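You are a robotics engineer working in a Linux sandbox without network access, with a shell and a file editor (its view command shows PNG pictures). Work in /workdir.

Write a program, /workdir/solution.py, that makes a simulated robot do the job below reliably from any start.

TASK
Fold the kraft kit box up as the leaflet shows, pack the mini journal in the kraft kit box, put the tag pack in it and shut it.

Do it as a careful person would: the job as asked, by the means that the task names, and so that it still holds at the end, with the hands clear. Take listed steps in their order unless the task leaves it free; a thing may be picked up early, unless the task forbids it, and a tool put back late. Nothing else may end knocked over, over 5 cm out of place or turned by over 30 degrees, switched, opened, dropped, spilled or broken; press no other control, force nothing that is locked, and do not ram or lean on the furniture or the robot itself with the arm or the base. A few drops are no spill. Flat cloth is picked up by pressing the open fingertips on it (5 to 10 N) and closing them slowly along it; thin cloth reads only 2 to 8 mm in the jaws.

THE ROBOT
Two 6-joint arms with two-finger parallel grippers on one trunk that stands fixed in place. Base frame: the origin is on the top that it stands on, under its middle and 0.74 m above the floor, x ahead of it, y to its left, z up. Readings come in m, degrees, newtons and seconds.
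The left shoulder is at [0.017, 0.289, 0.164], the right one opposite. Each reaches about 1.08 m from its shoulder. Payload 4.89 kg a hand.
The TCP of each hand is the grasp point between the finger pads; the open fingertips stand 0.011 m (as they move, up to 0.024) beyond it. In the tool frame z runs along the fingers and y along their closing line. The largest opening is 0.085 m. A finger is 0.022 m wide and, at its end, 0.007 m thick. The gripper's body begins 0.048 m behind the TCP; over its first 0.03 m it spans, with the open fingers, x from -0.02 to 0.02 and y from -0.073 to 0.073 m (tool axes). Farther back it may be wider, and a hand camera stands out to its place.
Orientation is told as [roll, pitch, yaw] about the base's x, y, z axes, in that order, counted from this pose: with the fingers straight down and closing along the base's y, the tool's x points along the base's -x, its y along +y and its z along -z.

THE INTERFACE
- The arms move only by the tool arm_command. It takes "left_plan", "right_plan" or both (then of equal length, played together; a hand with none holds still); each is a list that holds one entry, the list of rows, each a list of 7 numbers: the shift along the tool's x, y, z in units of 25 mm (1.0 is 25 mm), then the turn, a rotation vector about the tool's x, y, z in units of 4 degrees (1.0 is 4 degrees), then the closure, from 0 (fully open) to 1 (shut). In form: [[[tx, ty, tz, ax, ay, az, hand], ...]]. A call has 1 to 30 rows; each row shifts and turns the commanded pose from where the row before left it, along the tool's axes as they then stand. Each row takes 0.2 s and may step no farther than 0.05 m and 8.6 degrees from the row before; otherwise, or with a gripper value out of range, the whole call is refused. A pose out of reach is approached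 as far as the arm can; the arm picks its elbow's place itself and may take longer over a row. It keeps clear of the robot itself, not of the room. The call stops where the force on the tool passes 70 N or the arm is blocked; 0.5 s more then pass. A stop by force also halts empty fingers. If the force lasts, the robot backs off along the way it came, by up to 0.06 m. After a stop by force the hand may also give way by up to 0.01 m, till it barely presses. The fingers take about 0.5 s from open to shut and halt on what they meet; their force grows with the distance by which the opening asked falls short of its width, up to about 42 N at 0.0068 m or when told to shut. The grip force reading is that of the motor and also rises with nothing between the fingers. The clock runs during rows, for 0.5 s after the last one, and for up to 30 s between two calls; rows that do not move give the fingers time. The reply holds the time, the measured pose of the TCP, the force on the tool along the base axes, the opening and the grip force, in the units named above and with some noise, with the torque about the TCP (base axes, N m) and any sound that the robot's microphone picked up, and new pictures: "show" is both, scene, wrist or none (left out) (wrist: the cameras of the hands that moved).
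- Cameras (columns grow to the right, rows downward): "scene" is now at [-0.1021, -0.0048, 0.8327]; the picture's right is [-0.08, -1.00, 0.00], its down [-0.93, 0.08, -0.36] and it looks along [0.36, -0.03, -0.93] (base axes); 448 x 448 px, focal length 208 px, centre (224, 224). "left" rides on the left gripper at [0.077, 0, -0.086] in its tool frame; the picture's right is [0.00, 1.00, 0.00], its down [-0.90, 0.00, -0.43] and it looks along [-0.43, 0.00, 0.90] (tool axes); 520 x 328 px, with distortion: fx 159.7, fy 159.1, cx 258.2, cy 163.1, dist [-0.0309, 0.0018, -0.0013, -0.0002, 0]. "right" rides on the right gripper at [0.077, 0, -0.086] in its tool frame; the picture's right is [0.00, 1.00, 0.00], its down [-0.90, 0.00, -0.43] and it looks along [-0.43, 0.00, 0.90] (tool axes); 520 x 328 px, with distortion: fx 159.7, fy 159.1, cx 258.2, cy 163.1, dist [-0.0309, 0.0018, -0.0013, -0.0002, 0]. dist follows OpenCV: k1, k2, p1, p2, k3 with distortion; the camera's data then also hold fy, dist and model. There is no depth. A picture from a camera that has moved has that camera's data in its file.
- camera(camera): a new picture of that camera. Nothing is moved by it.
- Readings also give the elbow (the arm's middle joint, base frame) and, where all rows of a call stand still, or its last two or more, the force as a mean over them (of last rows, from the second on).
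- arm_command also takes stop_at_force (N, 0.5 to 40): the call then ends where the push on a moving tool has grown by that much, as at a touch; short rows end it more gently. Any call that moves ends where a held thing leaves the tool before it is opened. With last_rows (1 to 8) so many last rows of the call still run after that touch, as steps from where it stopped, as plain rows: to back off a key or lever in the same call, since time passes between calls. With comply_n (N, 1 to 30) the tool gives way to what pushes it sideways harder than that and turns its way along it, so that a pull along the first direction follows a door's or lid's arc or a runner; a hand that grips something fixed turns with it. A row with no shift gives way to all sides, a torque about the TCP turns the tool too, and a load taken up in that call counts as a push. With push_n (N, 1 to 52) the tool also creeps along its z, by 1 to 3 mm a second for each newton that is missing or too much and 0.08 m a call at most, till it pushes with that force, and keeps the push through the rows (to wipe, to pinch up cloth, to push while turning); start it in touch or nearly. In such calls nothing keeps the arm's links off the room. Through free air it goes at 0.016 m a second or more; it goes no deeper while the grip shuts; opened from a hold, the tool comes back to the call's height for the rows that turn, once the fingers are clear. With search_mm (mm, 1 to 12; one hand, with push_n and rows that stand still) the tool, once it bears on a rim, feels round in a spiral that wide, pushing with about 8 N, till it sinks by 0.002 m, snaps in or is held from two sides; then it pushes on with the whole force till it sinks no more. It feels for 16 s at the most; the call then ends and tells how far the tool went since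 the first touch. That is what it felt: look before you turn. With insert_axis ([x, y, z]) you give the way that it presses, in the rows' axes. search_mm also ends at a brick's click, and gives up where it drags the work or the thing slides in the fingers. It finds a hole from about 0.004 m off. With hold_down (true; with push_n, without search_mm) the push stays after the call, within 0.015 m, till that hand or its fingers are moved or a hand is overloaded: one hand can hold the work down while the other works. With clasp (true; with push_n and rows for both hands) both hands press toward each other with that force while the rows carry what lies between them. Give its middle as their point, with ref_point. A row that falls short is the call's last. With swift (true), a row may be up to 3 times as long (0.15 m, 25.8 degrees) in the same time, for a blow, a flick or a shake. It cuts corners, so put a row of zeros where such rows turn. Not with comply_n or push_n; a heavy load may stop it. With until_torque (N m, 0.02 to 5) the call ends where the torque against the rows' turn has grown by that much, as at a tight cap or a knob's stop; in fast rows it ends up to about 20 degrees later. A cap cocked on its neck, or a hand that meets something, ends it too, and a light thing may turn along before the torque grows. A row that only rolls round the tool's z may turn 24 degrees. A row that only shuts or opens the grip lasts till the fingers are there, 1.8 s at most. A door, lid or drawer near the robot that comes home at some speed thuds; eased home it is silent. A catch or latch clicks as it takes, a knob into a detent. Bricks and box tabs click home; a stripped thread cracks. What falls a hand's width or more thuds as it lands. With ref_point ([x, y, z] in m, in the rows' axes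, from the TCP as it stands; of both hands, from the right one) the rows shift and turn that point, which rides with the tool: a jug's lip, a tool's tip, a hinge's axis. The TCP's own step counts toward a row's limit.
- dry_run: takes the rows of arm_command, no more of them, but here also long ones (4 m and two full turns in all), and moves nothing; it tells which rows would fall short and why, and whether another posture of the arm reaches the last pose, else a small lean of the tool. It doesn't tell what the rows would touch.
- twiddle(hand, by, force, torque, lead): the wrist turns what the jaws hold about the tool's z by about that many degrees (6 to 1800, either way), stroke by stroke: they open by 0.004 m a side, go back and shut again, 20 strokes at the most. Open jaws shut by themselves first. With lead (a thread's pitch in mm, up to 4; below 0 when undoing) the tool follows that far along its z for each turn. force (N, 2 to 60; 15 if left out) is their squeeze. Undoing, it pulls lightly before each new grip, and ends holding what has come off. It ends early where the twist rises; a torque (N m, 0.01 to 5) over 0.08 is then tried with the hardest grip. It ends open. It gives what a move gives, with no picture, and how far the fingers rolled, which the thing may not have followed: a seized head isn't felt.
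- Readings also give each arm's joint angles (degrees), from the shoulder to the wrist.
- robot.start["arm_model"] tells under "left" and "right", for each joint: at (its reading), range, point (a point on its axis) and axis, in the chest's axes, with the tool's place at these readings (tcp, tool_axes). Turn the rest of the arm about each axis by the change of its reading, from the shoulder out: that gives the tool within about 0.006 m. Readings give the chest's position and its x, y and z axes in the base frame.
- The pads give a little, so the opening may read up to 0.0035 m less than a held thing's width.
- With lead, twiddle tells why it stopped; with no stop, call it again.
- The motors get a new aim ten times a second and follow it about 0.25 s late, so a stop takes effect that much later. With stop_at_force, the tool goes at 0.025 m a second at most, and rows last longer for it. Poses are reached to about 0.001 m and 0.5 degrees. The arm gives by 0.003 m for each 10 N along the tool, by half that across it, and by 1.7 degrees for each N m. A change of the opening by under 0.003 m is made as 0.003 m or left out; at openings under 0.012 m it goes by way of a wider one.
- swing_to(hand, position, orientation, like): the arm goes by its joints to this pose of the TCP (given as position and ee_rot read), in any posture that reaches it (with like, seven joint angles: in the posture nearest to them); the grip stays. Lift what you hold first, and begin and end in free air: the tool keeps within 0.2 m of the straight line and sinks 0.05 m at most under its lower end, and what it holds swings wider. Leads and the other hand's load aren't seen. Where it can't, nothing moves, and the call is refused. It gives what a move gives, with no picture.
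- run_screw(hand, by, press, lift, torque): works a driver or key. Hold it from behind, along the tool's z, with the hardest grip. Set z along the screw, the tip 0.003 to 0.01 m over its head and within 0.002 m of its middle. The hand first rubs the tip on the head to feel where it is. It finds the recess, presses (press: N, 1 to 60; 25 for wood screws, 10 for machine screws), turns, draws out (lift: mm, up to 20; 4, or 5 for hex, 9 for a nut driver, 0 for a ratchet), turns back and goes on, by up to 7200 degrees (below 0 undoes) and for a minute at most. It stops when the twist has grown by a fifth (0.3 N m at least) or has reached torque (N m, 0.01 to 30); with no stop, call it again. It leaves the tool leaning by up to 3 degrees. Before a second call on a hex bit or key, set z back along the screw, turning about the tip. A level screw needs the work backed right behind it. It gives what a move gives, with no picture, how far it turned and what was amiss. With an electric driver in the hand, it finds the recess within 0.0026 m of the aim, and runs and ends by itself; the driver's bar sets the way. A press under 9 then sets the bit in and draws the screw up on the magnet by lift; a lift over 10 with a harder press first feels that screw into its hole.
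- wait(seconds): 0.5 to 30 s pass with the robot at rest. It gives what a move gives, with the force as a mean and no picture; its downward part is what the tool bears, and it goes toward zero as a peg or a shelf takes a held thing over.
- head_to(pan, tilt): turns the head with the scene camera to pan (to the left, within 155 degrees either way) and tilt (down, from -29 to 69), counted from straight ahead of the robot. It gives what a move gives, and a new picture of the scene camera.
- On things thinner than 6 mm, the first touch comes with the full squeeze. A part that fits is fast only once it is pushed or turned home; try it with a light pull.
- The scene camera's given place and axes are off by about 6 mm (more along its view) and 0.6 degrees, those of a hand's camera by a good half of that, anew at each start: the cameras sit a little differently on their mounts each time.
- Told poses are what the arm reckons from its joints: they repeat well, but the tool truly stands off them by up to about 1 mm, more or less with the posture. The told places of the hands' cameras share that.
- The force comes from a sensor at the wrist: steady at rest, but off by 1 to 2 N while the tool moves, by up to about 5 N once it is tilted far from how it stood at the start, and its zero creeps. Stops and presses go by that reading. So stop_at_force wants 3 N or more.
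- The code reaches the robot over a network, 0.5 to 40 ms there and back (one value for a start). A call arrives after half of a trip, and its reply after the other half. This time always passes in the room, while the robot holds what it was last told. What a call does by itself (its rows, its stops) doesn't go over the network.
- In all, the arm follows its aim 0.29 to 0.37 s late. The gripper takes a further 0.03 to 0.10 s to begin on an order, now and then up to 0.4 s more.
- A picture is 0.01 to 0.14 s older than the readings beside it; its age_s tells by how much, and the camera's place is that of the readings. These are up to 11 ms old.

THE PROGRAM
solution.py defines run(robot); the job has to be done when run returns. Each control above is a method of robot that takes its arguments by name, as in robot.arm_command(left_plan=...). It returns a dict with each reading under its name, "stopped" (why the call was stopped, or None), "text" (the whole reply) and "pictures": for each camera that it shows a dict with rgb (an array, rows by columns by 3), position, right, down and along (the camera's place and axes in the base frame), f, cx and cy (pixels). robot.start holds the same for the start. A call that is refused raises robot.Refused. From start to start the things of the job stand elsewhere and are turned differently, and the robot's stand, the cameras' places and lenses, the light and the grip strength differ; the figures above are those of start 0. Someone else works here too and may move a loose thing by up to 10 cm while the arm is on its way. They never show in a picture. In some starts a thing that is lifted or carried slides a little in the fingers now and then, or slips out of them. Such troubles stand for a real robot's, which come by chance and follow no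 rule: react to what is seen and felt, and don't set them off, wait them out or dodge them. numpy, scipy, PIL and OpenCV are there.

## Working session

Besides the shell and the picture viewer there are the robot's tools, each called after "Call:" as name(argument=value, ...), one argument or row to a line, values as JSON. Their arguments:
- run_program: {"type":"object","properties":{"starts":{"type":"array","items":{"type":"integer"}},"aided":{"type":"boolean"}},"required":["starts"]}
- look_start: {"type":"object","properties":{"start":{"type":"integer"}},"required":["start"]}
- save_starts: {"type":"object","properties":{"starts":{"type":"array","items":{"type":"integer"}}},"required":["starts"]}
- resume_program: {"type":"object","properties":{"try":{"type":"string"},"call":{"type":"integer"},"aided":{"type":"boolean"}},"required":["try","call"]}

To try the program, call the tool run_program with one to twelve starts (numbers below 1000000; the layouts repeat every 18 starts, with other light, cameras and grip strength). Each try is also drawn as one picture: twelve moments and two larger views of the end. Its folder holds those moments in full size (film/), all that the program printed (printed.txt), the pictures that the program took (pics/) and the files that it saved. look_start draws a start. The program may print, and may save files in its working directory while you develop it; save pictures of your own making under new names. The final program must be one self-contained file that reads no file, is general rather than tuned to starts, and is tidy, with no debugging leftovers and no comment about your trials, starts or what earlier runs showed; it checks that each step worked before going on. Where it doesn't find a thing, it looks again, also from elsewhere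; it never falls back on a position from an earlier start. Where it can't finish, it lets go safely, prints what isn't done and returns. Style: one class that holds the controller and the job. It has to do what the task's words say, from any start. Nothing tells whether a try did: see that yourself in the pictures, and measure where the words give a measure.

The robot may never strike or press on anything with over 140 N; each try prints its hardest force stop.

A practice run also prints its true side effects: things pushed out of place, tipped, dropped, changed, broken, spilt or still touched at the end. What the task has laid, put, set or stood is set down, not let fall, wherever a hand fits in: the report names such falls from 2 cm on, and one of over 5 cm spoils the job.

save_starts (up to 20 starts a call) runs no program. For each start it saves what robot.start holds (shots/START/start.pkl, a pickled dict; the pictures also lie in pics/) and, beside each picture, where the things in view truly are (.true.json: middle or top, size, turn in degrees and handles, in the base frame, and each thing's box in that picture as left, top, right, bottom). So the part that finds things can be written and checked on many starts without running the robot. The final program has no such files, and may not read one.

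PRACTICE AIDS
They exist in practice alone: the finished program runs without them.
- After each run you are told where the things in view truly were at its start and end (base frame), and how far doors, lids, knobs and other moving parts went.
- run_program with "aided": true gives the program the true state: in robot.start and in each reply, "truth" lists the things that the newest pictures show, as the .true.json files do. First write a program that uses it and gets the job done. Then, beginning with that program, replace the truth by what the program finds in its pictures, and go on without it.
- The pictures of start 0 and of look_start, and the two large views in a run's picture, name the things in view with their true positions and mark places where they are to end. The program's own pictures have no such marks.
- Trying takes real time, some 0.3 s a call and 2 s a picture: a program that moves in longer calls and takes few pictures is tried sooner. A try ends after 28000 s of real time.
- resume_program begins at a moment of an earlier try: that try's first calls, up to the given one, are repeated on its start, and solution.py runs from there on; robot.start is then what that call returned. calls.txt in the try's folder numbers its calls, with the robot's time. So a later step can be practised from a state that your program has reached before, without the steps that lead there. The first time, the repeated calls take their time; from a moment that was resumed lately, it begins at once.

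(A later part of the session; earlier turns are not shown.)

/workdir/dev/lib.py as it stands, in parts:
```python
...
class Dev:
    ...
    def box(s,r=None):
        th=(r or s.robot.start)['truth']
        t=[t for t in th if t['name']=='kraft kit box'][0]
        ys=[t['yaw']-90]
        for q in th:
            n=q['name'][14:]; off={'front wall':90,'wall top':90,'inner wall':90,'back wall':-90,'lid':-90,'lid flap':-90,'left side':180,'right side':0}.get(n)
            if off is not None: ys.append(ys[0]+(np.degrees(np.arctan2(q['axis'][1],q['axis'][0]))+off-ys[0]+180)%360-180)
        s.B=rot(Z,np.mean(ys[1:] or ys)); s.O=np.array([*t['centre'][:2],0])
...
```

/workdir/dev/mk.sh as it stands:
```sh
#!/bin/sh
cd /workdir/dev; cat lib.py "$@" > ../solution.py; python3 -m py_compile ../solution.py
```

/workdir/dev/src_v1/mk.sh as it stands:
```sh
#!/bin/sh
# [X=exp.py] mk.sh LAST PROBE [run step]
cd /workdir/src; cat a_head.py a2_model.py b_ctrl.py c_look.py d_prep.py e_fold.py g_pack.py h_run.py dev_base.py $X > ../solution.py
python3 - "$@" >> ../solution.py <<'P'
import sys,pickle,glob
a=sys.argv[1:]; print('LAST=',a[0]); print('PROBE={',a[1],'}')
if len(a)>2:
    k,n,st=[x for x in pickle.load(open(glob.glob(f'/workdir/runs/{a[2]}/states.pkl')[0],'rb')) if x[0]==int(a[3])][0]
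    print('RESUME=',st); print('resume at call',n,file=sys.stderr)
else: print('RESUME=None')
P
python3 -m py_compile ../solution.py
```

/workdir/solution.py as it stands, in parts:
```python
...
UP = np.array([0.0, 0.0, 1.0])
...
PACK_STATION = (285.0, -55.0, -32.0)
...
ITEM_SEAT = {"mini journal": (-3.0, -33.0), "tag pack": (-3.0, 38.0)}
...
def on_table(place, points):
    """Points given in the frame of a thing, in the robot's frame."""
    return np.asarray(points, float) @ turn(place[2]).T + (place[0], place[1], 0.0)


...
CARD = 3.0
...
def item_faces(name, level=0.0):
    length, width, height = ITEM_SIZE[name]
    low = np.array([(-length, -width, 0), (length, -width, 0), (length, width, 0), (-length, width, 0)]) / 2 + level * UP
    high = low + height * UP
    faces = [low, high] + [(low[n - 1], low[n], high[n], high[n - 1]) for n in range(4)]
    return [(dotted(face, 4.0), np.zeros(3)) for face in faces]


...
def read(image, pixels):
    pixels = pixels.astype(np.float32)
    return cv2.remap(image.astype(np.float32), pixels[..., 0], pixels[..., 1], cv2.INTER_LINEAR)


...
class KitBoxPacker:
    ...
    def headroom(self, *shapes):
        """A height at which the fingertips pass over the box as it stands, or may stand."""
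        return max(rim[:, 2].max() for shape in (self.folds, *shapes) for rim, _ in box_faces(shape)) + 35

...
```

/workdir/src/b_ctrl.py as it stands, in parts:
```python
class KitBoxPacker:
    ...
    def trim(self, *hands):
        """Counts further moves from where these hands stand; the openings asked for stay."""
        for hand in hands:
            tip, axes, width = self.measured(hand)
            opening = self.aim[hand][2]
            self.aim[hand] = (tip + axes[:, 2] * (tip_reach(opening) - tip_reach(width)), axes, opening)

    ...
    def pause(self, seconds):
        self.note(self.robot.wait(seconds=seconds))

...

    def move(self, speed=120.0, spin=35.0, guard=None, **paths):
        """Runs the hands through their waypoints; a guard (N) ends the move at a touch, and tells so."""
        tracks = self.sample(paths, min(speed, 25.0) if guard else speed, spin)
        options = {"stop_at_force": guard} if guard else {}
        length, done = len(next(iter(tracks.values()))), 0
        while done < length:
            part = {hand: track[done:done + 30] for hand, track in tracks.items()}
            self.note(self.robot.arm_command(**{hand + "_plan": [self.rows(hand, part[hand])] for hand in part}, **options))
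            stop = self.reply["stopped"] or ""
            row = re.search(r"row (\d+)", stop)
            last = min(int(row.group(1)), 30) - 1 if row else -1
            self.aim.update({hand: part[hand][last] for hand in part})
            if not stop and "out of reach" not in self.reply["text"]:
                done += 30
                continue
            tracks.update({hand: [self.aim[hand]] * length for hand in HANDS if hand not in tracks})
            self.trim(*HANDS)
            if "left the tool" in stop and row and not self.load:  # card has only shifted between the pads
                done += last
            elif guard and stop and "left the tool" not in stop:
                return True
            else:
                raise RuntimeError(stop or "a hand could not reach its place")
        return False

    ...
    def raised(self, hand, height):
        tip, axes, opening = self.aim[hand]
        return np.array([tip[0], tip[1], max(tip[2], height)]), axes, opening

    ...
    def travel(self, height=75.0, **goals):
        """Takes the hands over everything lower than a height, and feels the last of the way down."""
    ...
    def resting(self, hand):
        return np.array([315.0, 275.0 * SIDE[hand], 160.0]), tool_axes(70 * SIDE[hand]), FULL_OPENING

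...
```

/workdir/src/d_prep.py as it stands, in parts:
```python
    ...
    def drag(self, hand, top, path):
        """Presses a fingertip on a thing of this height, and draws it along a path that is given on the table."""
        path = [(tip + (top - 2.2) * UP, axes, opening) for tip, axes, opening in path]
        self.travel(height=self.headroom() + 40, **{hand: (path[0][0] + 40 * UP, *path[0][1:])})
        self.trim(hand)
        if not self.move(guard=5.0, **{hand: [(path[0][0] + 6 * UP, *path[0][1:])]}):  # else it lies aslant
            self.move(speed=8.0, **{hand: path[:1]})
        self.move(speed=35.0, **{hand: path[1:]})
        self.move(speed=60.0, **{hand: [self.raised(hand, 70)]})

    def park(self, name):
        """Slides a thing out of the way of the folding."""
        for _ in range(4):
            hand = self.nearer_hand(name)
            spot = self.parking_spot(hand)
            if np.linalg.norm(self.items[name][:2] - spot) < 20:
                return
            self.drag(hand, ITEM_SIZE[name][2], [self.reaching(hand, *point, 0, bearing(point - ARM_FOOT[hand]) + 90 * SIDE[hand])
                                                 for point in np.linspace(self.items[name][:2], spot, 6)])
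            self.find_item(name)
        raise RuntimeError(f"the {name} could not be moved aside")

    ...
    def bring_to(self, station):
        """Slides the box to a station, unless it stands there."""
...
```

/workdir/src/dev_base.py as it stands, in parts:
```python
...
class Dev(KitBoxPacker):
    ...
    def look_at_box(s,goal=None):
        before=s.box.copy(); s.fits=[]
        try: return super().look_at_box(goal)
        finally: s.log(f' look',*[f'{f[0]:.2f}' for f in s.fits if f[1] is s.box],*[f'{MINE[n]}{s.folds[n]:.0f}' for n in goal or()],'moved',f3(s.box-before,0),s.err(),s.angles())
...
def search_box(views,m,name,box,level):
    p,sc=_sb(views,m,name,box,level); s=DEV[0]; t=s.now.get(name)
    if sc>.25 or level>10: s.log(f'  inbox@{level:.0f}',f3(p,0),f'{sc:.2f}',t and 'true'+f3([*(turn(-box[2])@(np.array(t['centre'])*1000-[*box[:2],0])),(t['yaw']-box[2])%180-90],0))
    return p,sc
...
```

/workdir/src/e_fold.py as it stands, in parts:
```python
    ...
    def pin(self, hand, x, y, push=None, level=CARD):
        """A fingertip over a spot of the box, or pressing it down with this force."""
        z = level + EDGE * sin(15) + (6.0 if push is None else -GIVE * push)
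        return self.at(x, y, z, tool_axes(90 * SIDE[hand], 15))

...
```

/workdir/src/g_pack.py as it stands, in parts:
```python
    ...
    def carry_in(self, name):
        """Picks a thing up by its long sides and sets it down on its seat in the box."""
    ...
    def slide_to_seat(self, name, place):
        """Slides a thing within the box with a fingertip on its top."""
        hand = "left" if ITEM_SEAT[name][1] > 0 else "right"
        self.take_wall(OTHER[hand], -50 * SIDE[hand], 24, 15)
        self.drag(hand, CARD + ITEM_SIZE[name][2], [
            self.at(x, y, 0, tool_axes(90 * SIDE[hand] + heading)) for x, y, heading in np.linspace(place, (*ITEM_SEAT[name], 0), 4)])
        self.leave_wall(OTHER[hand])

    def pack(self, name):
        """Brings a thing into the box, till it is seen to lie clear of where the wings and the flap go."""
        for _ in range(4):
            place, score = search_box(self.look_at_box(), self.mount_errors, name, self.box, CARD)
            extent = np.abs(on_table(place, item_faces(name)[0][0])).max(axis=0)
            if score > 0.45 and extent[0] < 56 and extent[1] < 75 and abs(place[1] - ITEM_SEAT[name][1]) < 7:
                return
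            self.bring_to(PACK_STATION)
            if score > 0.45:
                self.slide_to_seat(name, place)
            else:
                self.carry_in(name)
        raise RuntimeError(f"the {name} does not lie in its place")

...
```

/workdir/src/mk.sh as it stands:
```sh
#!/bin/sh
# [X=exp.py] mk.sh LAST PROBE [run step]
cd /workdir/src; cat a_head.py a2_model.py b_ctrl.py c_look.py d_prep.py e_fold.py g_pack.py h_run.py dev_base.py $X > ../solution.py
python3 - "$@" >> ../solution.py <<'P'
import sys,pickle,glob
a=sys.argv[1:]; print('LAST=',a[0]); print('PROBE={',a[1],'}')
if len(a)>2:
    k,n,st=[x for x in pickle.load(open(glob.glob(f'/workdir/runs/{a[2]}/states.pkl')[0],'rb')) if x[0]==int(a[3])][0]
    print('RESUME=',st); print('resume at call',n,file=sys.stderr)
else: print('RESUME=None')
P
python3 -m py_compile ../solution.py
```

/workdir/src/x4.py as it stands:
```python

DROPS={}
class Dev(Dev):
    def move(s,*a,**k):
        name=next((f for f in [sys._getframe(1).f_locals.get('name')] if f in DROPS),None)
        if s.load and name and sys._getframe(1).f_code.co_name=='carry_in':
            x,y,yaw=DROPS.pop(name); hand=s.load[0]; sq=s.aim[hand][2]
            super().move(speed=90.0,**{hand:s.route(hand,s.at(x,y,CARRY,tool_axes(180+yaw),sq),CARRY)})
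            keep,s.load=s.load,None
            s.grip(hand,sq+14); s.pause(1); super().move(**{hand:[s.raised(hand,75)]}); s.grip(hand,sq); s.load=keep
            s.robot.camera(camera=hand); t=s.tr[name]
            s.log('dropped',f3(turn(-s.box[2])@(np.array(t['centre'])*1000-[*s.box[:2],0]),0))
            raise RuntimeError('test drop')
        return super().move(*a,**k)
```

```bash
cd /workdir/src; python3 - <<'E'
s=open('b_ctrl.py').read()
s=s.replace('''    def move(self, speed=120.0, spin=35.0, guard=None, **paths):
        """Runs the hands through their waypoints; a guard (N) ends the move at a touch, and tells so."""''','''    def move(self, speed=120.0, spin=35.0, guard=None, push=None, **paths):
        """Runs the hands through their waypoints.

        A guard (N) ends the move at a touch, and tells so. With a push (N) the fingers keep
        pressing on what lies under them.
        """''')
s=s.replace('''        options = {"stop_at_force": guard} if guard else {}''','''        options = {"stop_at_force": guard} if guard else {"push_n": push} if push else {}''')
open('b_ctrl.py','w').write(s)
s=open('d_prep.py').read()
a=s.index("        self.travel(height=self.headroom() + 40"); b=s.index("    def park(")
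s=s[:a]+'''        self.travel(height=self.headroom() + 40, **{hand: (path[0][0] + 55 * UP, *path[0][1:])})
        self.trim(hand)
        if self.move(guard=5.0, **{hand: [(path[0][0] + 6 * UP, *path[0][1:])]}):  # it leans on something
            above = (self.aim[hand][0] - path[0][0])[2] * UP
            self.move(speed=10.0, push=6.0, **{hand: [(tip + above, axes, opening) for tip, axes, opening in path]})
            self.trim(hand)
        else:
            self.move(speed=8.0, **{hand: path[:1]})
            self.move(speed=35.0, **{hand: path[1:]})
        self.move(speed=60.0, **{hand: [self.raised(hand, 70)]})

'''+s[b:]
open('d_prep.py','w').write(s)
s=open('g_pack.py').read()
a=s.index("        for _ in range(4):\n            place, score = search_box"); b=s.index("        raise RuntimeError(f\"the {name} does not lie")
s=s[:a]+'''        for _ in range(5):
            views = self.look_at_box()
            place, score, level = max(((*search_box(views, self.mount_errors, name, self.box, level), level)
                                       for level in (CARD, 16.0, 29.0, 42.0)), key=lambda found: found[1])
            inside = score > 0.5 and abs(place[0]) < 70 and abs(place[1]) < 92
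            extent = np.abs(on_table(place, item_faces(name)[0][0])).max(axis=0)
            if inside and level == CARD and extent[0] < 56 and extent[1] < 75 and abs(place[1] - ITEM_SEAT[name][1]) < 7:
                return
            if inside:
                self.slide_to_seat(name, place)
            elif score > 0.5:
                self.items[name] = np.array([*on_table(self.box, (*place[:2], 0))[:2], self.box[2] + place[2]])
                self.park(name)
            else:
                self.bring_to(PACK_STATION)
                self.carry_in(name)
'''+s[b:]
open('g_pack.py','w').write(s)
s=open('dev_base.py').read()
s=s.replace("if sc>.25 or level>10:","if sc>.5 or level>45:")
open('dev_base.py','w').write(s)
E
X=x4.py sh mk.sh 14 "" 062_start102 13; echo "DROPS={'mini journal':(50,-85,20),'tag pack':(-35,88,-15)}" >> ../solution.py
```

```text
resume at call 243
```

Call:
resume_program(
  try="062_start102",
  call=243,
  aided=true,
)

```text
start 102: the program ran to its end; ended at 779 s after 119 calls; force stops 0; side effects: none; picture: runs/064_start102/film.png
truly, at the start (base frame, m): kraft kit box middle [0.22, 0.061, 0.002], turned 54.0 degrees; mini journal middle [0.111, -0.19, 0.009], turned 143.0 degrees; kraft kit box inside top [0.218, 0.062, 0.003], turned 54.0 degrees; tag pack middle [0.21, 0.351, 0.008], turned -75.0 degrees; pink t-shirt middle [0.162, 0.775, 0.023], its own corners (two of the hem, then the upper outer ends) [[0.107, 0.823, 0.035], [0.258, 0.825, 0.002], [0.176, 0.679, 0.001], [0.088, 0.806, 0.027]], the middle of its top edge [0.096, 0.82, 0.002], 25% lying open; kraft kit box inner wall middle [0.329, -0.017, 0.002], turned to 0.0 degrees (shut 90.0, open 0.0); kraft kit box right front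 ear middle [0.354, 0.095, 0.002], turned to -0.0 degrees (shut 90.0, open 0.0); kraft kit box wall top middle [0.31, -0.004, 0.002], turned to -0.0 degrees (shut 90.0, open 0.0); kraft kit box front wall middle [0.292, 0.01, 0.002], turned to -0.0 degrees (shut 90.0, open 0.0); kraft kit box right side middle [0.281, 0.148, 0.002], turned to 0.0 degrees (shut 90.0, open 0.0); kraft kit box left front ear middle [0.231, -0.077, 0.002], turned to 0.0 degrees (shut 90.0, open 0.0)
truly, at the end (base frame, m): kraft kit box middle [0.285, -0.054, 0.002], turned 58.0 degrees; mini journal middle [0.263, -0.08, 0.012], turned 58.0 degrees; kraft kit box inside top [0.284, -0.053, 0.003], turned 58.0 degrees; tag pack middle [0.3, -0.017, 0.011], turned 59.0 degrees; kraft kit box left side middle [0.24, -0.128, 0.021], turned to 89.0 degrees (shut 90.0, open 0.0); kraft kit box right side middle [0.331, 0.02, 0.021], turned to 88.9 degrees (shut 90.0, open 0.0); kraft kit box right lid wing middle [0.208, 0.09, 0.08], turned to 90.0 degrees (shut 90.0, open 0.0); kraft kit box left lid wing middle [0.123, -0.048, 0.08], turned to 95.5 degrees (shut 90.0, open 0.0); kraft kit box left back ear middle [0.194, -0.074, 0.021], turned to 86.6 degrees (shut 90.0, open 0.0); kraft kit box right back ear middle [0.263, 0.036, 0.021], turned to 89.5 degrees (shut 90.0, open 0.0); kraft kit box wall top middle [0.342, -0.088, 0.041], turned to 87.8 degrees (shut 90.0, open 0.0); kraft kit box inner wall middle [0.338, -0.086, 0.022], turned to 91.2 degrees (shut 90.0, open 0.0); kraft kit box front wall middle [0.344, -0.09, 0.021], turned to 89.2 degrees (shut 90.0, open 0.0); kraft kit box lid middle [0.159, 0.024, 0.068], turned to 0.3 degrees (shut 90.0, open 0.0); kraft kit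 box back wall middle [0.213, -0.009, 0.014], turned to 39.6 degrees (shut 90.0, open 0.0); kraft kit box lid flap middle [0.118, 0.049, 0.124], turned to 55.9 degrees (shut 90.0, open 0.0)
truly, parts that move: kraft kit box inner wall turns from 90 (shut) to 0 (open) degrees: 0 at the start, 0 to 91.2 on the way, 91.2 at the end; kraft kit box right front ear turns from 90 (shut) to 0 (open) degrees: -0 at the start, -0 to -0 on the way, -0 at the end; kraft kit box wall top turns from 90 (shut) to 0 (open) degrees: -0 at the start, -0 to 87.8 on the way, 87.8 at the end; kraft kit box front wall turns from 90 (shut) to 0 (open) degrees: -0 at the start, -0 to 89.2 on the way, 89.2 at the end; kraft kit box right side turns from 90 (shut) to 0 (open) degrees: 0 at the start, 0 to 88.9 on the way, 88.9 at the end; kraft kit box left front ear turns from 90 (shut) to 0 (open) degrees: 0 at the start, 0 to 0 on the way, 0 at the end; kraft kit box left side turns from 90 (shut) to 0 (open) degrees: 89 at the start, 89 to 89 on the way, 89 at the end; kraft kit box right lid wing turns from 90 (shut) to 0 (open) degrees: 90 at the start, 90 to 90 on the way, 90 at the end
Trying to pack the mini journal: test drop.
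Trying to put the tag pack in: test drop.
```

```bash
cd /workdir; cat runs/064*/log.txt | cut -c1-200; grep -E "^drag" runs/064*/moves.txt | cut -c1-200
```

```text
547s [13] call 0 pack the mini journal
550s  look 0.80 moved [0 0 0] err[-2.1 1.3 -0.1] S+89 S-89 F89 T88 I91 e+90 e-87 B40 W+90 W-96 P56
556s   mini journal [308 -278 5] err [1 2 -0]
578s dropped [58 -110 28]
578s FAIL RuntimeError('test drop')
587s  look 0.73 moved [-0 -0 -0] err[-1.5 -0.0 -0.3] 
593s   mini journal [267 -162 -25] err [-7 16 0]
599s  !! drag 599s |R [43.5 -99.4 56.5] stopped in row 5 (right hand): the force on the tool changed by as much as was asked; the commanded pose now lies on the row's line, as far along as the tool go
619s   mini journal [302 -253 -46] err [-0 2 0]
633s   mini journal [306 -275 -49] err [-0 1 -0]
653s   inbox@48 [-2 -30 0] 0.72 true[-2 -33 59 -1]
668s  look 0.80 moved [1 2 1] err[-1.6 1.4 0.0] 
668s   inbox@3 [-4 -36 0] 0.71 true[-4 -35 12 -1]
668s   inbox@16 [-4 -36 0] 0.55 true[-4 -35 12 -1]
668s [14] call 62 put the tag pack in
673s  look 0.80 moved [-0 0 0] err[-1.9 1.4 0.1] 
680s   tag pack [309 272 9] err [-0 0 0]
704s dropped [-25 142 8]
704s FAIL RuntimeError('test drop')
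713s  look 0.82 moved [0 -0 -0] err[-1.7 1.3 0.0] 
713s   inbox@3 [-27 134 -18] 0.70 true[-25 142 8 -7]
713s   inbox@16 [-27 126 -9] 0.68 true[-25 142 8 -7]
713s   inbox@29 [-33 129 -48] 0.55 true[-25 142 8 -7]
734s   tag pack [308 282 -17] err [-1 -0 0]
738s  look 0.80 moved [0 -0 -0] err[-1.7 1.2 0.0] 
744s   tag pack [308 282 -17] err [-1 -0 0]
764s   inbox@48 [-2 38 -3] 0.86 true[-2 37 58 0]
778s  look 0.81 moved [-0 -0 -0] err[-2.0 0.9 -0.0] 
778s   inbox@3 [-4 39 0] 0.95 true[-5 38 11 0]
778s   inbox@16 [-6 45 -3] 0.75 true[-5 38 11 0]
778s   inbox@29 [-9 20 0] 0.53 true[-5 38 11 0]
778s DONE S+89 S-89 F89 T88 I91 e+90 e-87 B40 L0 W+90 W-96 P56
drag.travel 598s |R [43.7 -99.9 70.5]
drag 614s |R [136.3 -174.7 17.1] e[0.5 0.7 -39.4] F[-2 1 6]
drag 615s |R [135.9 -175.6 68.7] e[-0.5 -1.0 -1.3]
drag.travel 622s |R [120.5 -160.1 68.3] e[-1.1 -1.3 -1.5]
drag 625s |R [122.2 -158.5 20.3]
drag 626s |R [122.0 -158.5 17.1] e[0.5 0.2 2.3] F[-1 -2 10]
drag 628s |R [136.3 -173.3 17.3] e[0.5 2.0 2.5] F[-2 3 9]
drag 630s |R [136.4 -175.0 68.9] e[0.6 0.3 -1.1]
drag.travel 718s |L [-27.1 133.4 69.1]
drag 721s |L [-27.0 132.9 19.8]
drag 722s |L [-27.3 132.9 16.1] e[-0.3 -0.6 1.8] F[-1 -0 6]
drag 729s |L [-151.5 288.5 16.1] e[1.3 -1.3 1.8] F[2 -2 5]
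drag 731s |L [-153.2 289.1 69.9]
```

```bash
cd /workdir/src; X=x4.py sh mk.sh 14 "" 062_start102 13; echo "DROPS={'mini journal':(46,-78,20),'tag pack':(-22,72,-15)}" >> ../solution.py
```

```text
resume at call 243
```

Call:
resume_program(
  try="062_start102",
  call=243,
  aided=true,
)

```text
start 102: the program ran to its end; ended at 717 s after 92 calls; force stops 0; side effects: tag pack was let fall 4 cm into its place; picture: runs/065_start102/film.png
truly, at the start (base frame, m): kraft kit box middle [0.22, 0.061, 0.002], turned 54.0 degrees; mini journal middle [0.111, -0.19, 0.009], turned 143.0 degrees; kraft kit box inside top [0.218, 0.062, 0.003], turned 54.0 degrees; tag pack middle [0.21, 0.351, 0.008], turned -75.0 degrees; pink t-shirt middle [0.162, 0.775, 0.023], its own corners (two of the hem, then the upper outer ends) [[0.107, 0.823, 0.035], [0.258, 0.825, 0.002], [0.176, 0.679, 0.001], [0.088, 0.806, 0.027]], the middle of its top edge [0.096, 0.82, 0.002], 25% lying open; kraft kit box inner wall middle [0.329, -0.017, 0.002], turned to 0.0 degrees (shut 90.0, open 0.0); kraft kit box right front ear middle [0.354, 0.095, 0.002], turned to -0.0 degrees (shut 90.0, open 0.0); kraft kit box wall top middle [0.31, -0.004, 0.002], turned to -0.0 degrees (shut 90.0, open 0.0); kraft kit box front wall middle [0.292, 0.01, 0.002], turned to -0.0 degrees (shut 90.0, open 0.0); kraft kit box right side middle [0.281, 0.148, 0.002], turned to 0.0 degrees (shut 90.0, open 0.0); kraft kit box left front ear middle [0.231, -0.077, 0.002], turned to 0.0 degrees (shut 90.0, open 0.0)
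truly, at the end (base frame, m): kraft kit box middle [0.281, -0.053, 0.002], turned 58.0 degrees; mini journal middle [0.26, -0.081, 0.012], turned 66.0 degrees; kraft kit box inside top [0.279, -0.052, 0.003], turned 58.0 degrees; tag pack middle [0.298, -0.017, 0.011], turned -121.0 degrees; kraft kit box left side middle [0.234, -0.126, 0.021], turned to 89.0 degrees (shut 90.0, open 0.0); kraft kit box right side middle [0.327, 0.021, 0.021], turned to 88.9 degrees (shut 90.0, open 0.0); kraft kit box left back ear middle [0.189, -0.071, 0.021], turned to 86.5 degrees (shut 90.0, open 0.0); kraft kit box left lid wing middle [0.117, -0.044, 0.079], turned to 95.4 degrees (shut 90.0, open 0.0); kraft kit box right lid wing middle [0.204, 0.093, 0.079], turned to 90.0 degrees (shut 90.0, open 0.0); kraft kit box right back ear middle [0.258, 0.038, 0.021], turned to 85.9 degrees (shut 90.0, open 0.0); kraft kit box wall top middle [0.336, -0.088, 0.041], turned to 84.3 degrees (shut 90.0, open 0.0); kraft kit box inner wall middle [0.333, -0.086, 0.022], turned to 94.6 degrees (shut 90.0, open 0.0); kraft kit box front wall middle [0.339, -0.09, 0.021], turned to 89.2 degrees (shut 90.0, open 0.0); kraft kit box back wall middle [0.209, -0.007, 0.014], turned to 38.6 degrees (shut 90.0, open 0.0); kraft kit box lid middle [0.154, 0.028, 0.066], turned to -0.1 degrees (shut 90.0, open 0.0); kraft kit box lid flap middle [0.113, 0.054, 0.121], turned to 55.8 degrees (shut 90.0, open 0.0)
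truly, parts that move: kraft kit box inner wall turns from 90 (shut) to 0 (open) degrees: 0 at the start, 0 to 95.1 on the way, 94.6 at the end; kraft kit box right front ear turns from 90 (shut) to 0 (open) degrees: -0 at the start, -0 to 89.5 on the way, 89.5 at the end; kraft kit box wall top turns from 90 (shut) to 0 (open) degrees: -0 at the start, -0 to 87.9 on the way, 84.3 at the end; kraft kit box front wall turns from 90 (shut) to 0 (open) degrees: -0 at the start, -0 to 89.6 on the way, 89.2 at the end; kraft kit box right side turns from 90 (shut) to 0 (open) degrees: 0 at the start, 0 to 88.9 on the way, 88.9 at the end; kraft kit box left front ear turns from 90 (shut) to 0 (open) degrees: 0 at the start, 0 to 0 on the way, 0 at the end; kraft kit box left side turns from 90 (shut) to 0 (open) degrees: 89 at the start, 89 to 89 on the way, 89 at the end; kraft kit box right lid wing turns from 90 (shut) to 0 (open) degrees: 90 at the start, 90 to 90 on the way, 90 at the end
Trying to pack the mini journal: test drop.
Trying to put the tag pack in: test drop.
```

```bash
cd /workdir; cat runs/065*/log.txt | cut -c1-160; grep -E "^drag" runs/065*/moves.txt | cut -c1-200
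```

```text
547s [13] call 0 pack the mini journal
550s  look 0.81 moved [0 0 0] err[-2.2 1.3 -0.1] S+89 S-89 F89 T88 I91 e+90 e-87 B40 W+90 W-96 P56
556s   mini journal [308 -278 5] err [1 2 -0]
579s dropped [45 -78 50]
579s FAIL RuntimeError('test drop')
588s  look 0.66 moved [-0 -1 -0] err[-2.0 0.6 -0.5] 
588s   inbox@29 [51 -88 18] 0.56 true[45 -78 50 20]
588s   inbox@42 [45 -78 21] 0.67 true[45 -78 50 20]
602s  !! drag 602s |R [45.7 -77.3 59.1] stopped in row 5 (right hand): the force on the tool changed by as much as was asked; the commanded pose now lies on the
618s  look 0.80 moved [-1 1 0] err[-1.6 1.3 0.4] 
618s   inbox@3 [15 -54 -3] 0.65 true[16 -56 12 -1]
618s   inbox@16 [15 -50 3] 0.54 true[16 -56 12 -1]
646s  look 0.81 moved [-1 1 0] err[-1.6 1.0 -0.3] 
646s   inbox@3 [-2 -36 9] 0.71 true[-0 -35 12 8]
646s   inbox@16 [-2 -28 6] 0.55 true[-0 -35 12 8]
646s [14] call 53 put the tag pack in
651s  look 0.81 moved [0 0 -0] err[-1.6 1.1 -0.3] 
657s   tag pack [309 272 9] err [-0 -0 0]
681s dropped [-19 52 11]
681s FAIL RuntimeError('test drop')
690s  look 0.81 moved [-0 -0 0] err[-1.7 1.0 -0.2] E+90
690s   inbox@3 [-20 52 0] 0.80 true[-19 52 11 1]
690s   inbox@16 [-18 57 3] 0.59 true[-19 52 11 1]
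717s  look 0.81 moved [-2 1 -0] err[-2.3 1.0 0.4] T84 I95
717s   inbox@3 [-3 39 0] 0.83 true[-3 39 11 1]
717s   inbox@16 [-2 45 3] 0.58 true[-3 39 11 1]
717s DONE S+89 S-89 E+90 F89 T84 I95 e+86 e-86 B39 L-0 W+90 W-95 P56
drag.travel 600s |R [45.5 -77.7 73.1]
drag 610s |R [-3.1 -32.5 28.1] e[-0.1 0.5 -31.0]
drag 612s |R [-3.4 -32.9 70.2]
drag.travel 631s |R [14.5 -54.5 73.8] e[-0.5 -0.5 1.0]
drag 634s |R [14.9 -54.1 23.5]
drag 635s |R [14.8 -54.1 20.1] e[-0.2 -0.1 2.3] F[-0 -1 6]
drag 637s |R [-1.6 -33.8 20.1] e[1.4 -0.8 2.3] F[3 -4 9]
drag 639s |R [-3.2 -33.3 69.2]
drag.travel 703s |L [-19.3 52.7 72.5]
drag 705s |L [-18.8 52.4 23.4]
drag 707s |L [-18.5 52.4 19.0] e[1.0 -0.1 1.7] F[-1 -0 4]
drag 709s |L [-2.9 38.6 19.0] e[0.1 0.6 1.7] F[-2 2 5]
drag 710s |L [-2.7 37.9 69.7]
```

```bash
cd /workdir/src; cat > x5.py <<'E'

class Dev(Dev):
    def check_lid(s):
        s.travel(height=s.headroom(), right=s.resting("right"), left=s.pin("left", 65, 0, level=44))
        s.move(speed=15.0, left=[s.pin("left", 65, 0, push=0, level=42)])
        for p in (15,30,42):
            s.move(speed=15.0, left=[s.pin("left", 65, 0, push=p, level=42)])
        s.pause(3)
        s.move(speed=20.0, left=[s.raised("left", 55)])
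        s.move(speed=60.0, left=[s.raised("left", 80)])
        s.pause(10)
        super().check_lid()
E
X=x5.py sh mk.sh 16 "'check_lid':'FTIBLP'" 062_start101 16
```

```text
resume at call 317
```

Call:
resume_program(
  try="062_start101",
  call=317,
  aided=true,
)

```text
start 101: the program ran to its end; ended at 695 s after 26 calls; force stops 0; side effects: none; picture: runs/066_start101/film.png
truly, at the start (base frame, m): kraft kit box middle [0.159, -0.093, 0.002], turned 89.0 degrees; mini journal middle [0.2, -0.277, 0.009], turned 4.0 degrees; kraft kit box inside top [0.157, -0.093, 0.003], turned 89.0 degrees; tag pack middle [0.154, 0.208, 0.008], turned 146.0 degrees; kraft kit box inner wall middle [0.293, -0.096, 0.002], turned to 0.0 degrees (shut 90.0, open 0.0); kraft kit box wall top middle [0.27, -0.095, 0.002], turned to -0.0 degrees (shut 90.0, open 0.0); kraft kit box right front ear middle [0.251, 0.011, 0.002], turned to 0.0 degrees (shut 90.0, open 0.0); kraft kit box front wall middle [0.248, -0.095, 0.002], turned to -0.0 degrees (shut 90.0, open 0.0); kraft kit box left front ear middle [0.246, -0.201, 0.002], turned to 0.0 degrees (shut 90.0, open 0.0); kraft kit box right side middle [0.161, 0.014, 0.002], turned to 0.0 degrees (shut 90.0, open 0.0)
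truly, at the end (base frame, m): kraft kit box inside top [0.286, -0.055, 0.003], turned 58.0 degrees; kraft kit box left lid wing middle [0.24, -0.121, 0.025], turned to 95.5 degrees (shut 90.0, open 0.0); kraft kit box right lid wing middle [0.327, 0.016, 0.025], turned to 89.8 degrees (shut 90.0, open 0.0); kraft kit box left side middle [0.241, -0.129, 0.021], turned to 89.1 degrees (shut 90.0, open 0.0); kraft kit box right side middle [0.333, 0.018, 0.021], turned to 89.1 degrees (shut 90.0, open 0.0); kraft kit box lid middle [0.281, -0.052, 0.039], turned to 94.1 degrees (shut 90.0, open 0.0); kraft kit box wall top middle [0.343, -0.091, 0.041], turned to 89.3 degrees (shut 90.0, open 0.0); kraft kit box inner wall middle [0.34, -0.089, 0.021], turned to 91.4 degrees (shut 90.0, open 0.0); kraft kit box back wall middle [0.228, -0.018, 0.021], turned to 86.8 degrees (shut 90.0, open 0.0); kraft kit box front wall middle [0.346, -0.093, 0.021], turned to 89.3 degrees (shut 90.0, open 0.0)
truly, parts that move: kraft kit box inner wall turns from 90 (shut) to 0 (open) degrees: 0 at the start, -0.1 to 110.6 on the way, 91.4 at the end; kraft kit box wall top turns from 90 (shut) to 0 (open) degrees: -0 at the start, -0 to 98.6 on the way, 89.3 at the end; kraft kit box right front ear turns from 90 (shut) to 0 (open) degrees: 0 at the start, -47.2 to 146.6 on the way, 89.5 at the end; kraft kit box front wall turns from 90 (shut) to 0 (open) degrees: -0 at the start, -0 to 90.7 on the way, 89.3 at the end; kraft kit box left front ear turns from 90 (shut) to 0 (open) degrees: 0 at the start, -53.6 to 148.1 on the way, 89.5 at the end; kraft kit box right side turns from 90 (shut) to 0 (open) degrees: 0 at the start, 0 to 151.1 on the way, 89.1 at the end; kraft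 kit box left side turns from 90 (shut) to 0 (open) degrees: 0 at the start, 0 to 152.8 on the way, 89.1 at the end; kraft kit box left back ear turns from 90 (shut) to 0 (open) degrees: 0 at the start, -53.5 to 147.8 on the way, 89.3 at the end
```

```bash
cd /workdir; cat runs/066*/log.txt | cut -c1-200; grep -E "^check" runs/066*/moves.txt | cut -c1-200
```

```text
666s [16] call 0 make sure that the lid stays down
695s  look 0.77 L91 moved [0 0 -0] err[-1.4 1.0 0.5] S+89 S-89 E+90 E-90 F89 T89 I91 e+89 e-89 B87 L94 W+90 W-96 P83
695s DONE S+89 S-89 E+90 E-90 F89 T89 I91 e+89 e-89 B87 L94 W+90 W-96 P83
check_lid.travel 669s |L [65.2 -0.1 54.3] |R [140.2 -171.7 160.1] e[-1.4 -0.2 0.1]
check_lid.descend 670s |L [64.9 -0.1 53.1] |R [141.9 -170.7 160.0]
check_lid 671s |L [65.4 -0.1 45.2] -> F89 T82 I96 B87 L94 P86 err[-0.6 1.4 -0.2]
check_lid 672s |L [65.6 0.0 44.8] e[0.6 0.0 4.5] F[-3 -0 12] -> F89 T82 I96 B87 L94 P86 err[-1.5 0.9 -0.2]
check_lid 673s |L [65.9 -0.1 44.5] e[0.9 -0.1 8.7] F[-3 -0 21] -> F89 T84 I96 B87 L94 P84 err[-1.5 0.9 -0.2]
check_lid 674s |L [65.7 -0.1 44.0] e[0.7 -0.1 11.8] F[-3 -2 28] -> F89 T88 I93 B87 L94 P83 err[-1.5 0.9 -0.2]
check_lid 680s |L [64.5 -0.0 55.0] -> F89 T89 I91 B87 L94 P83 err[-1.5 0.9 0.6]
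check_lid 681s |L [64.4 0.0 80.2] -> F89 T89 I91 B87 L94 P83 err[-1.5 0.9 0.6]
```

```bash
cd /workdir; ls -la pics dev/*.png *.png 2>/dev/null | head -30; ls runs | head -8; ls runs/003*/ runs/003*/pics | head -40
```

```text
-rw-r--r-- 1 agent agent 1929025 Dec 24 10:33 all.png
-rw-r--r-- 1 agent agent  864198 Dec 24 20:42 z.png
-rw-r--r-- 1 agent agent 1236507 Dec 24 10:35 z2.png

pics:
total 8
drwxr-xr-x 2 agent agent 4096 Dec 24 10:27 .
drwxr-xr-x 9 agent agent 4096 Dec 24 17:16 ..
002_start1
003_start13
004_start0
005_start15
006_start16
006_start2
007_start2
007_start7
runs/003_start13/:
calls.txt
film
film.png
pics
printed.txt
solution.py

runs/003_start13/pics:
000_left.json
000_left.png
000_right.json
000_right.png
000_scene.json
000_scene.png
003_left.json
003_left.png
005_left.json
005_left.png
008_left.json
008_left.png
010_left.json
010_left.png
012_left.json
012_left.png
013_scene.json
013_scene.png
016_left.json
016_left.png
```

View /workdir/z2.png

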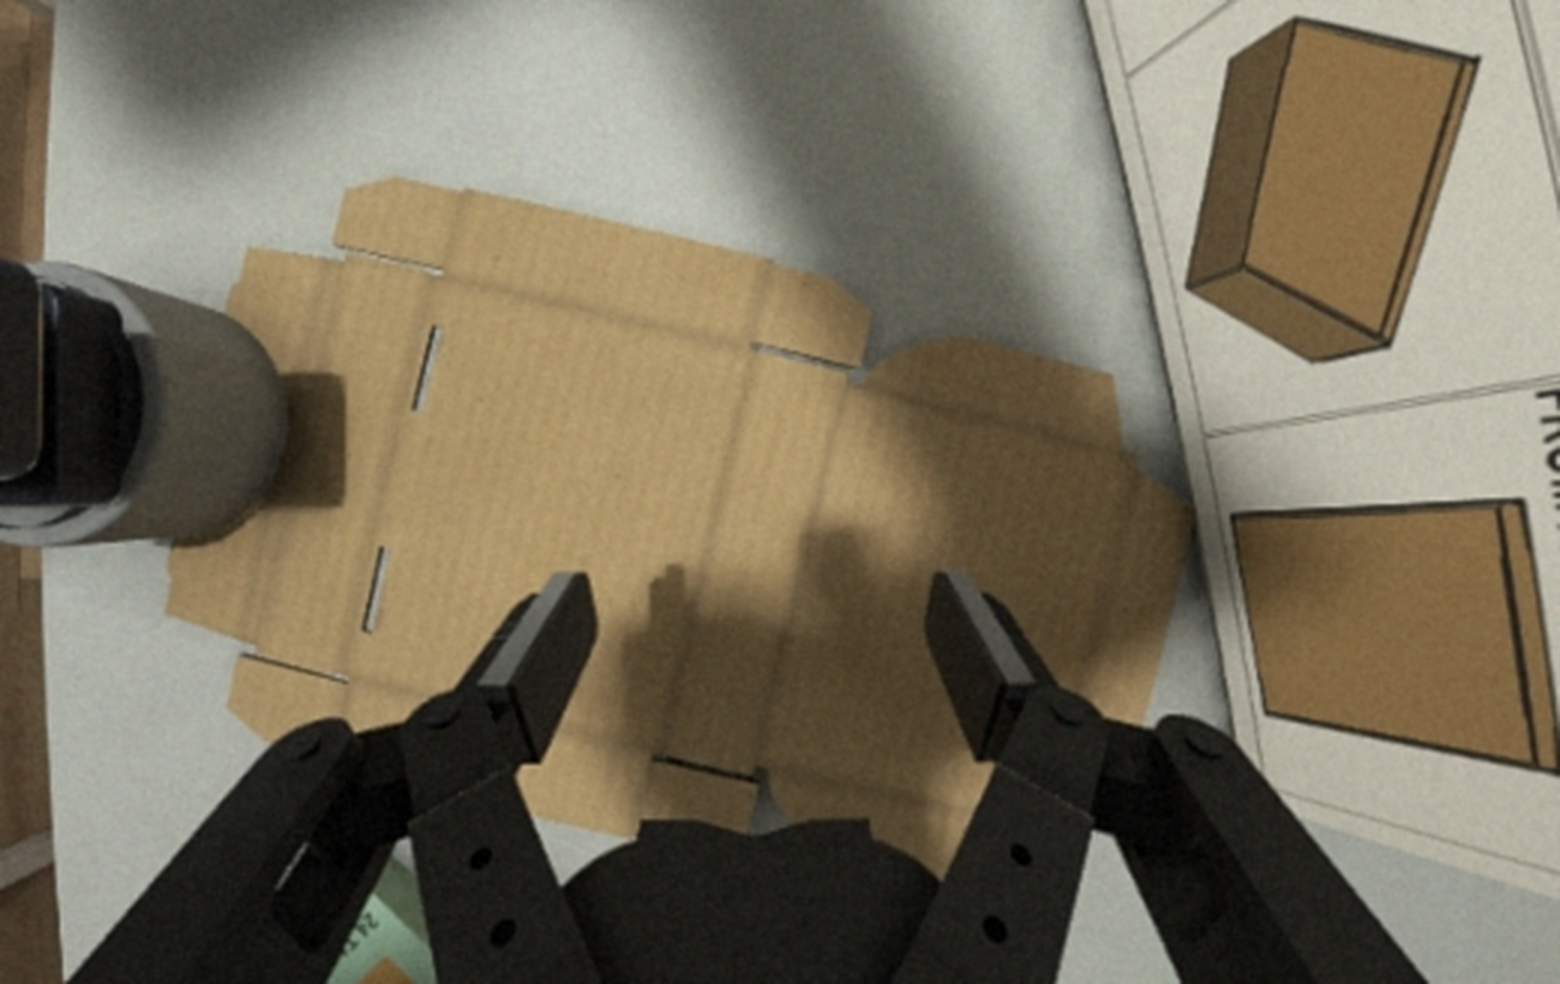

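```bash
cd /workdir; ls runs/002_start1/pics runs/003_start13/pics runs/001* 2>/dev/null | grep png | tr '\n' ' '; python3 - <<'E'
from PIL import Image
import glob
fs=sorted(glob.glob('/workdir/runs/002_start1/pics/*.png'))+sorted(glob.glob('/workdir/runs/003_start13/pics/*.png'))
W=Image.new('RGB',(1400,40+ 130*((len(fs)+6)//7)))
from PIL import ImageDraw
for i,f in enumerate(fs):
    im=Image.open(f); im.thumbnail((200,126)); W.paste(im,(200*(i%7),130*(i//7))); ImageDraw.Draw(W).text((200*(i%7),130*(i//7)),f[14:17]+f[-14:-4],fill='red')
W.save('/workdir/z.png')
E
```

```text
000_left.png 000_right.png 000_scene.png 000_left.png 000_right.png 000_scene.png 003_left.png 005_left.png 008_left.png 010_left.png 012_left.png 013_scene.png 016_left.png 
```

View /workdir/z.png

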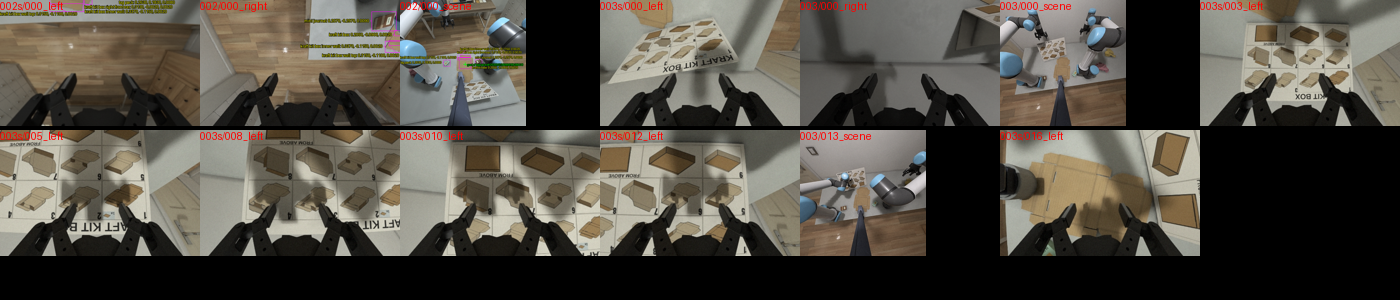

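```bash
cd /workdir; python3 - <<'E'
from PIL import Image
d='/workdir/runs/003_start13/pics/'
W=Image.new('RGB',(1500,1320))
for i,(f,box) in enumerate((('005_left.png',(0,0,430,190)),('008_left.png',(60,0,490,190)))):
    W.paste(Image.open(d+f).crop(box).rotate(180).resize((1500,660),Image.LANCZOS),(0,660*i))
W.save('/workdir/z.png')
E
```

```text
(no output)
```

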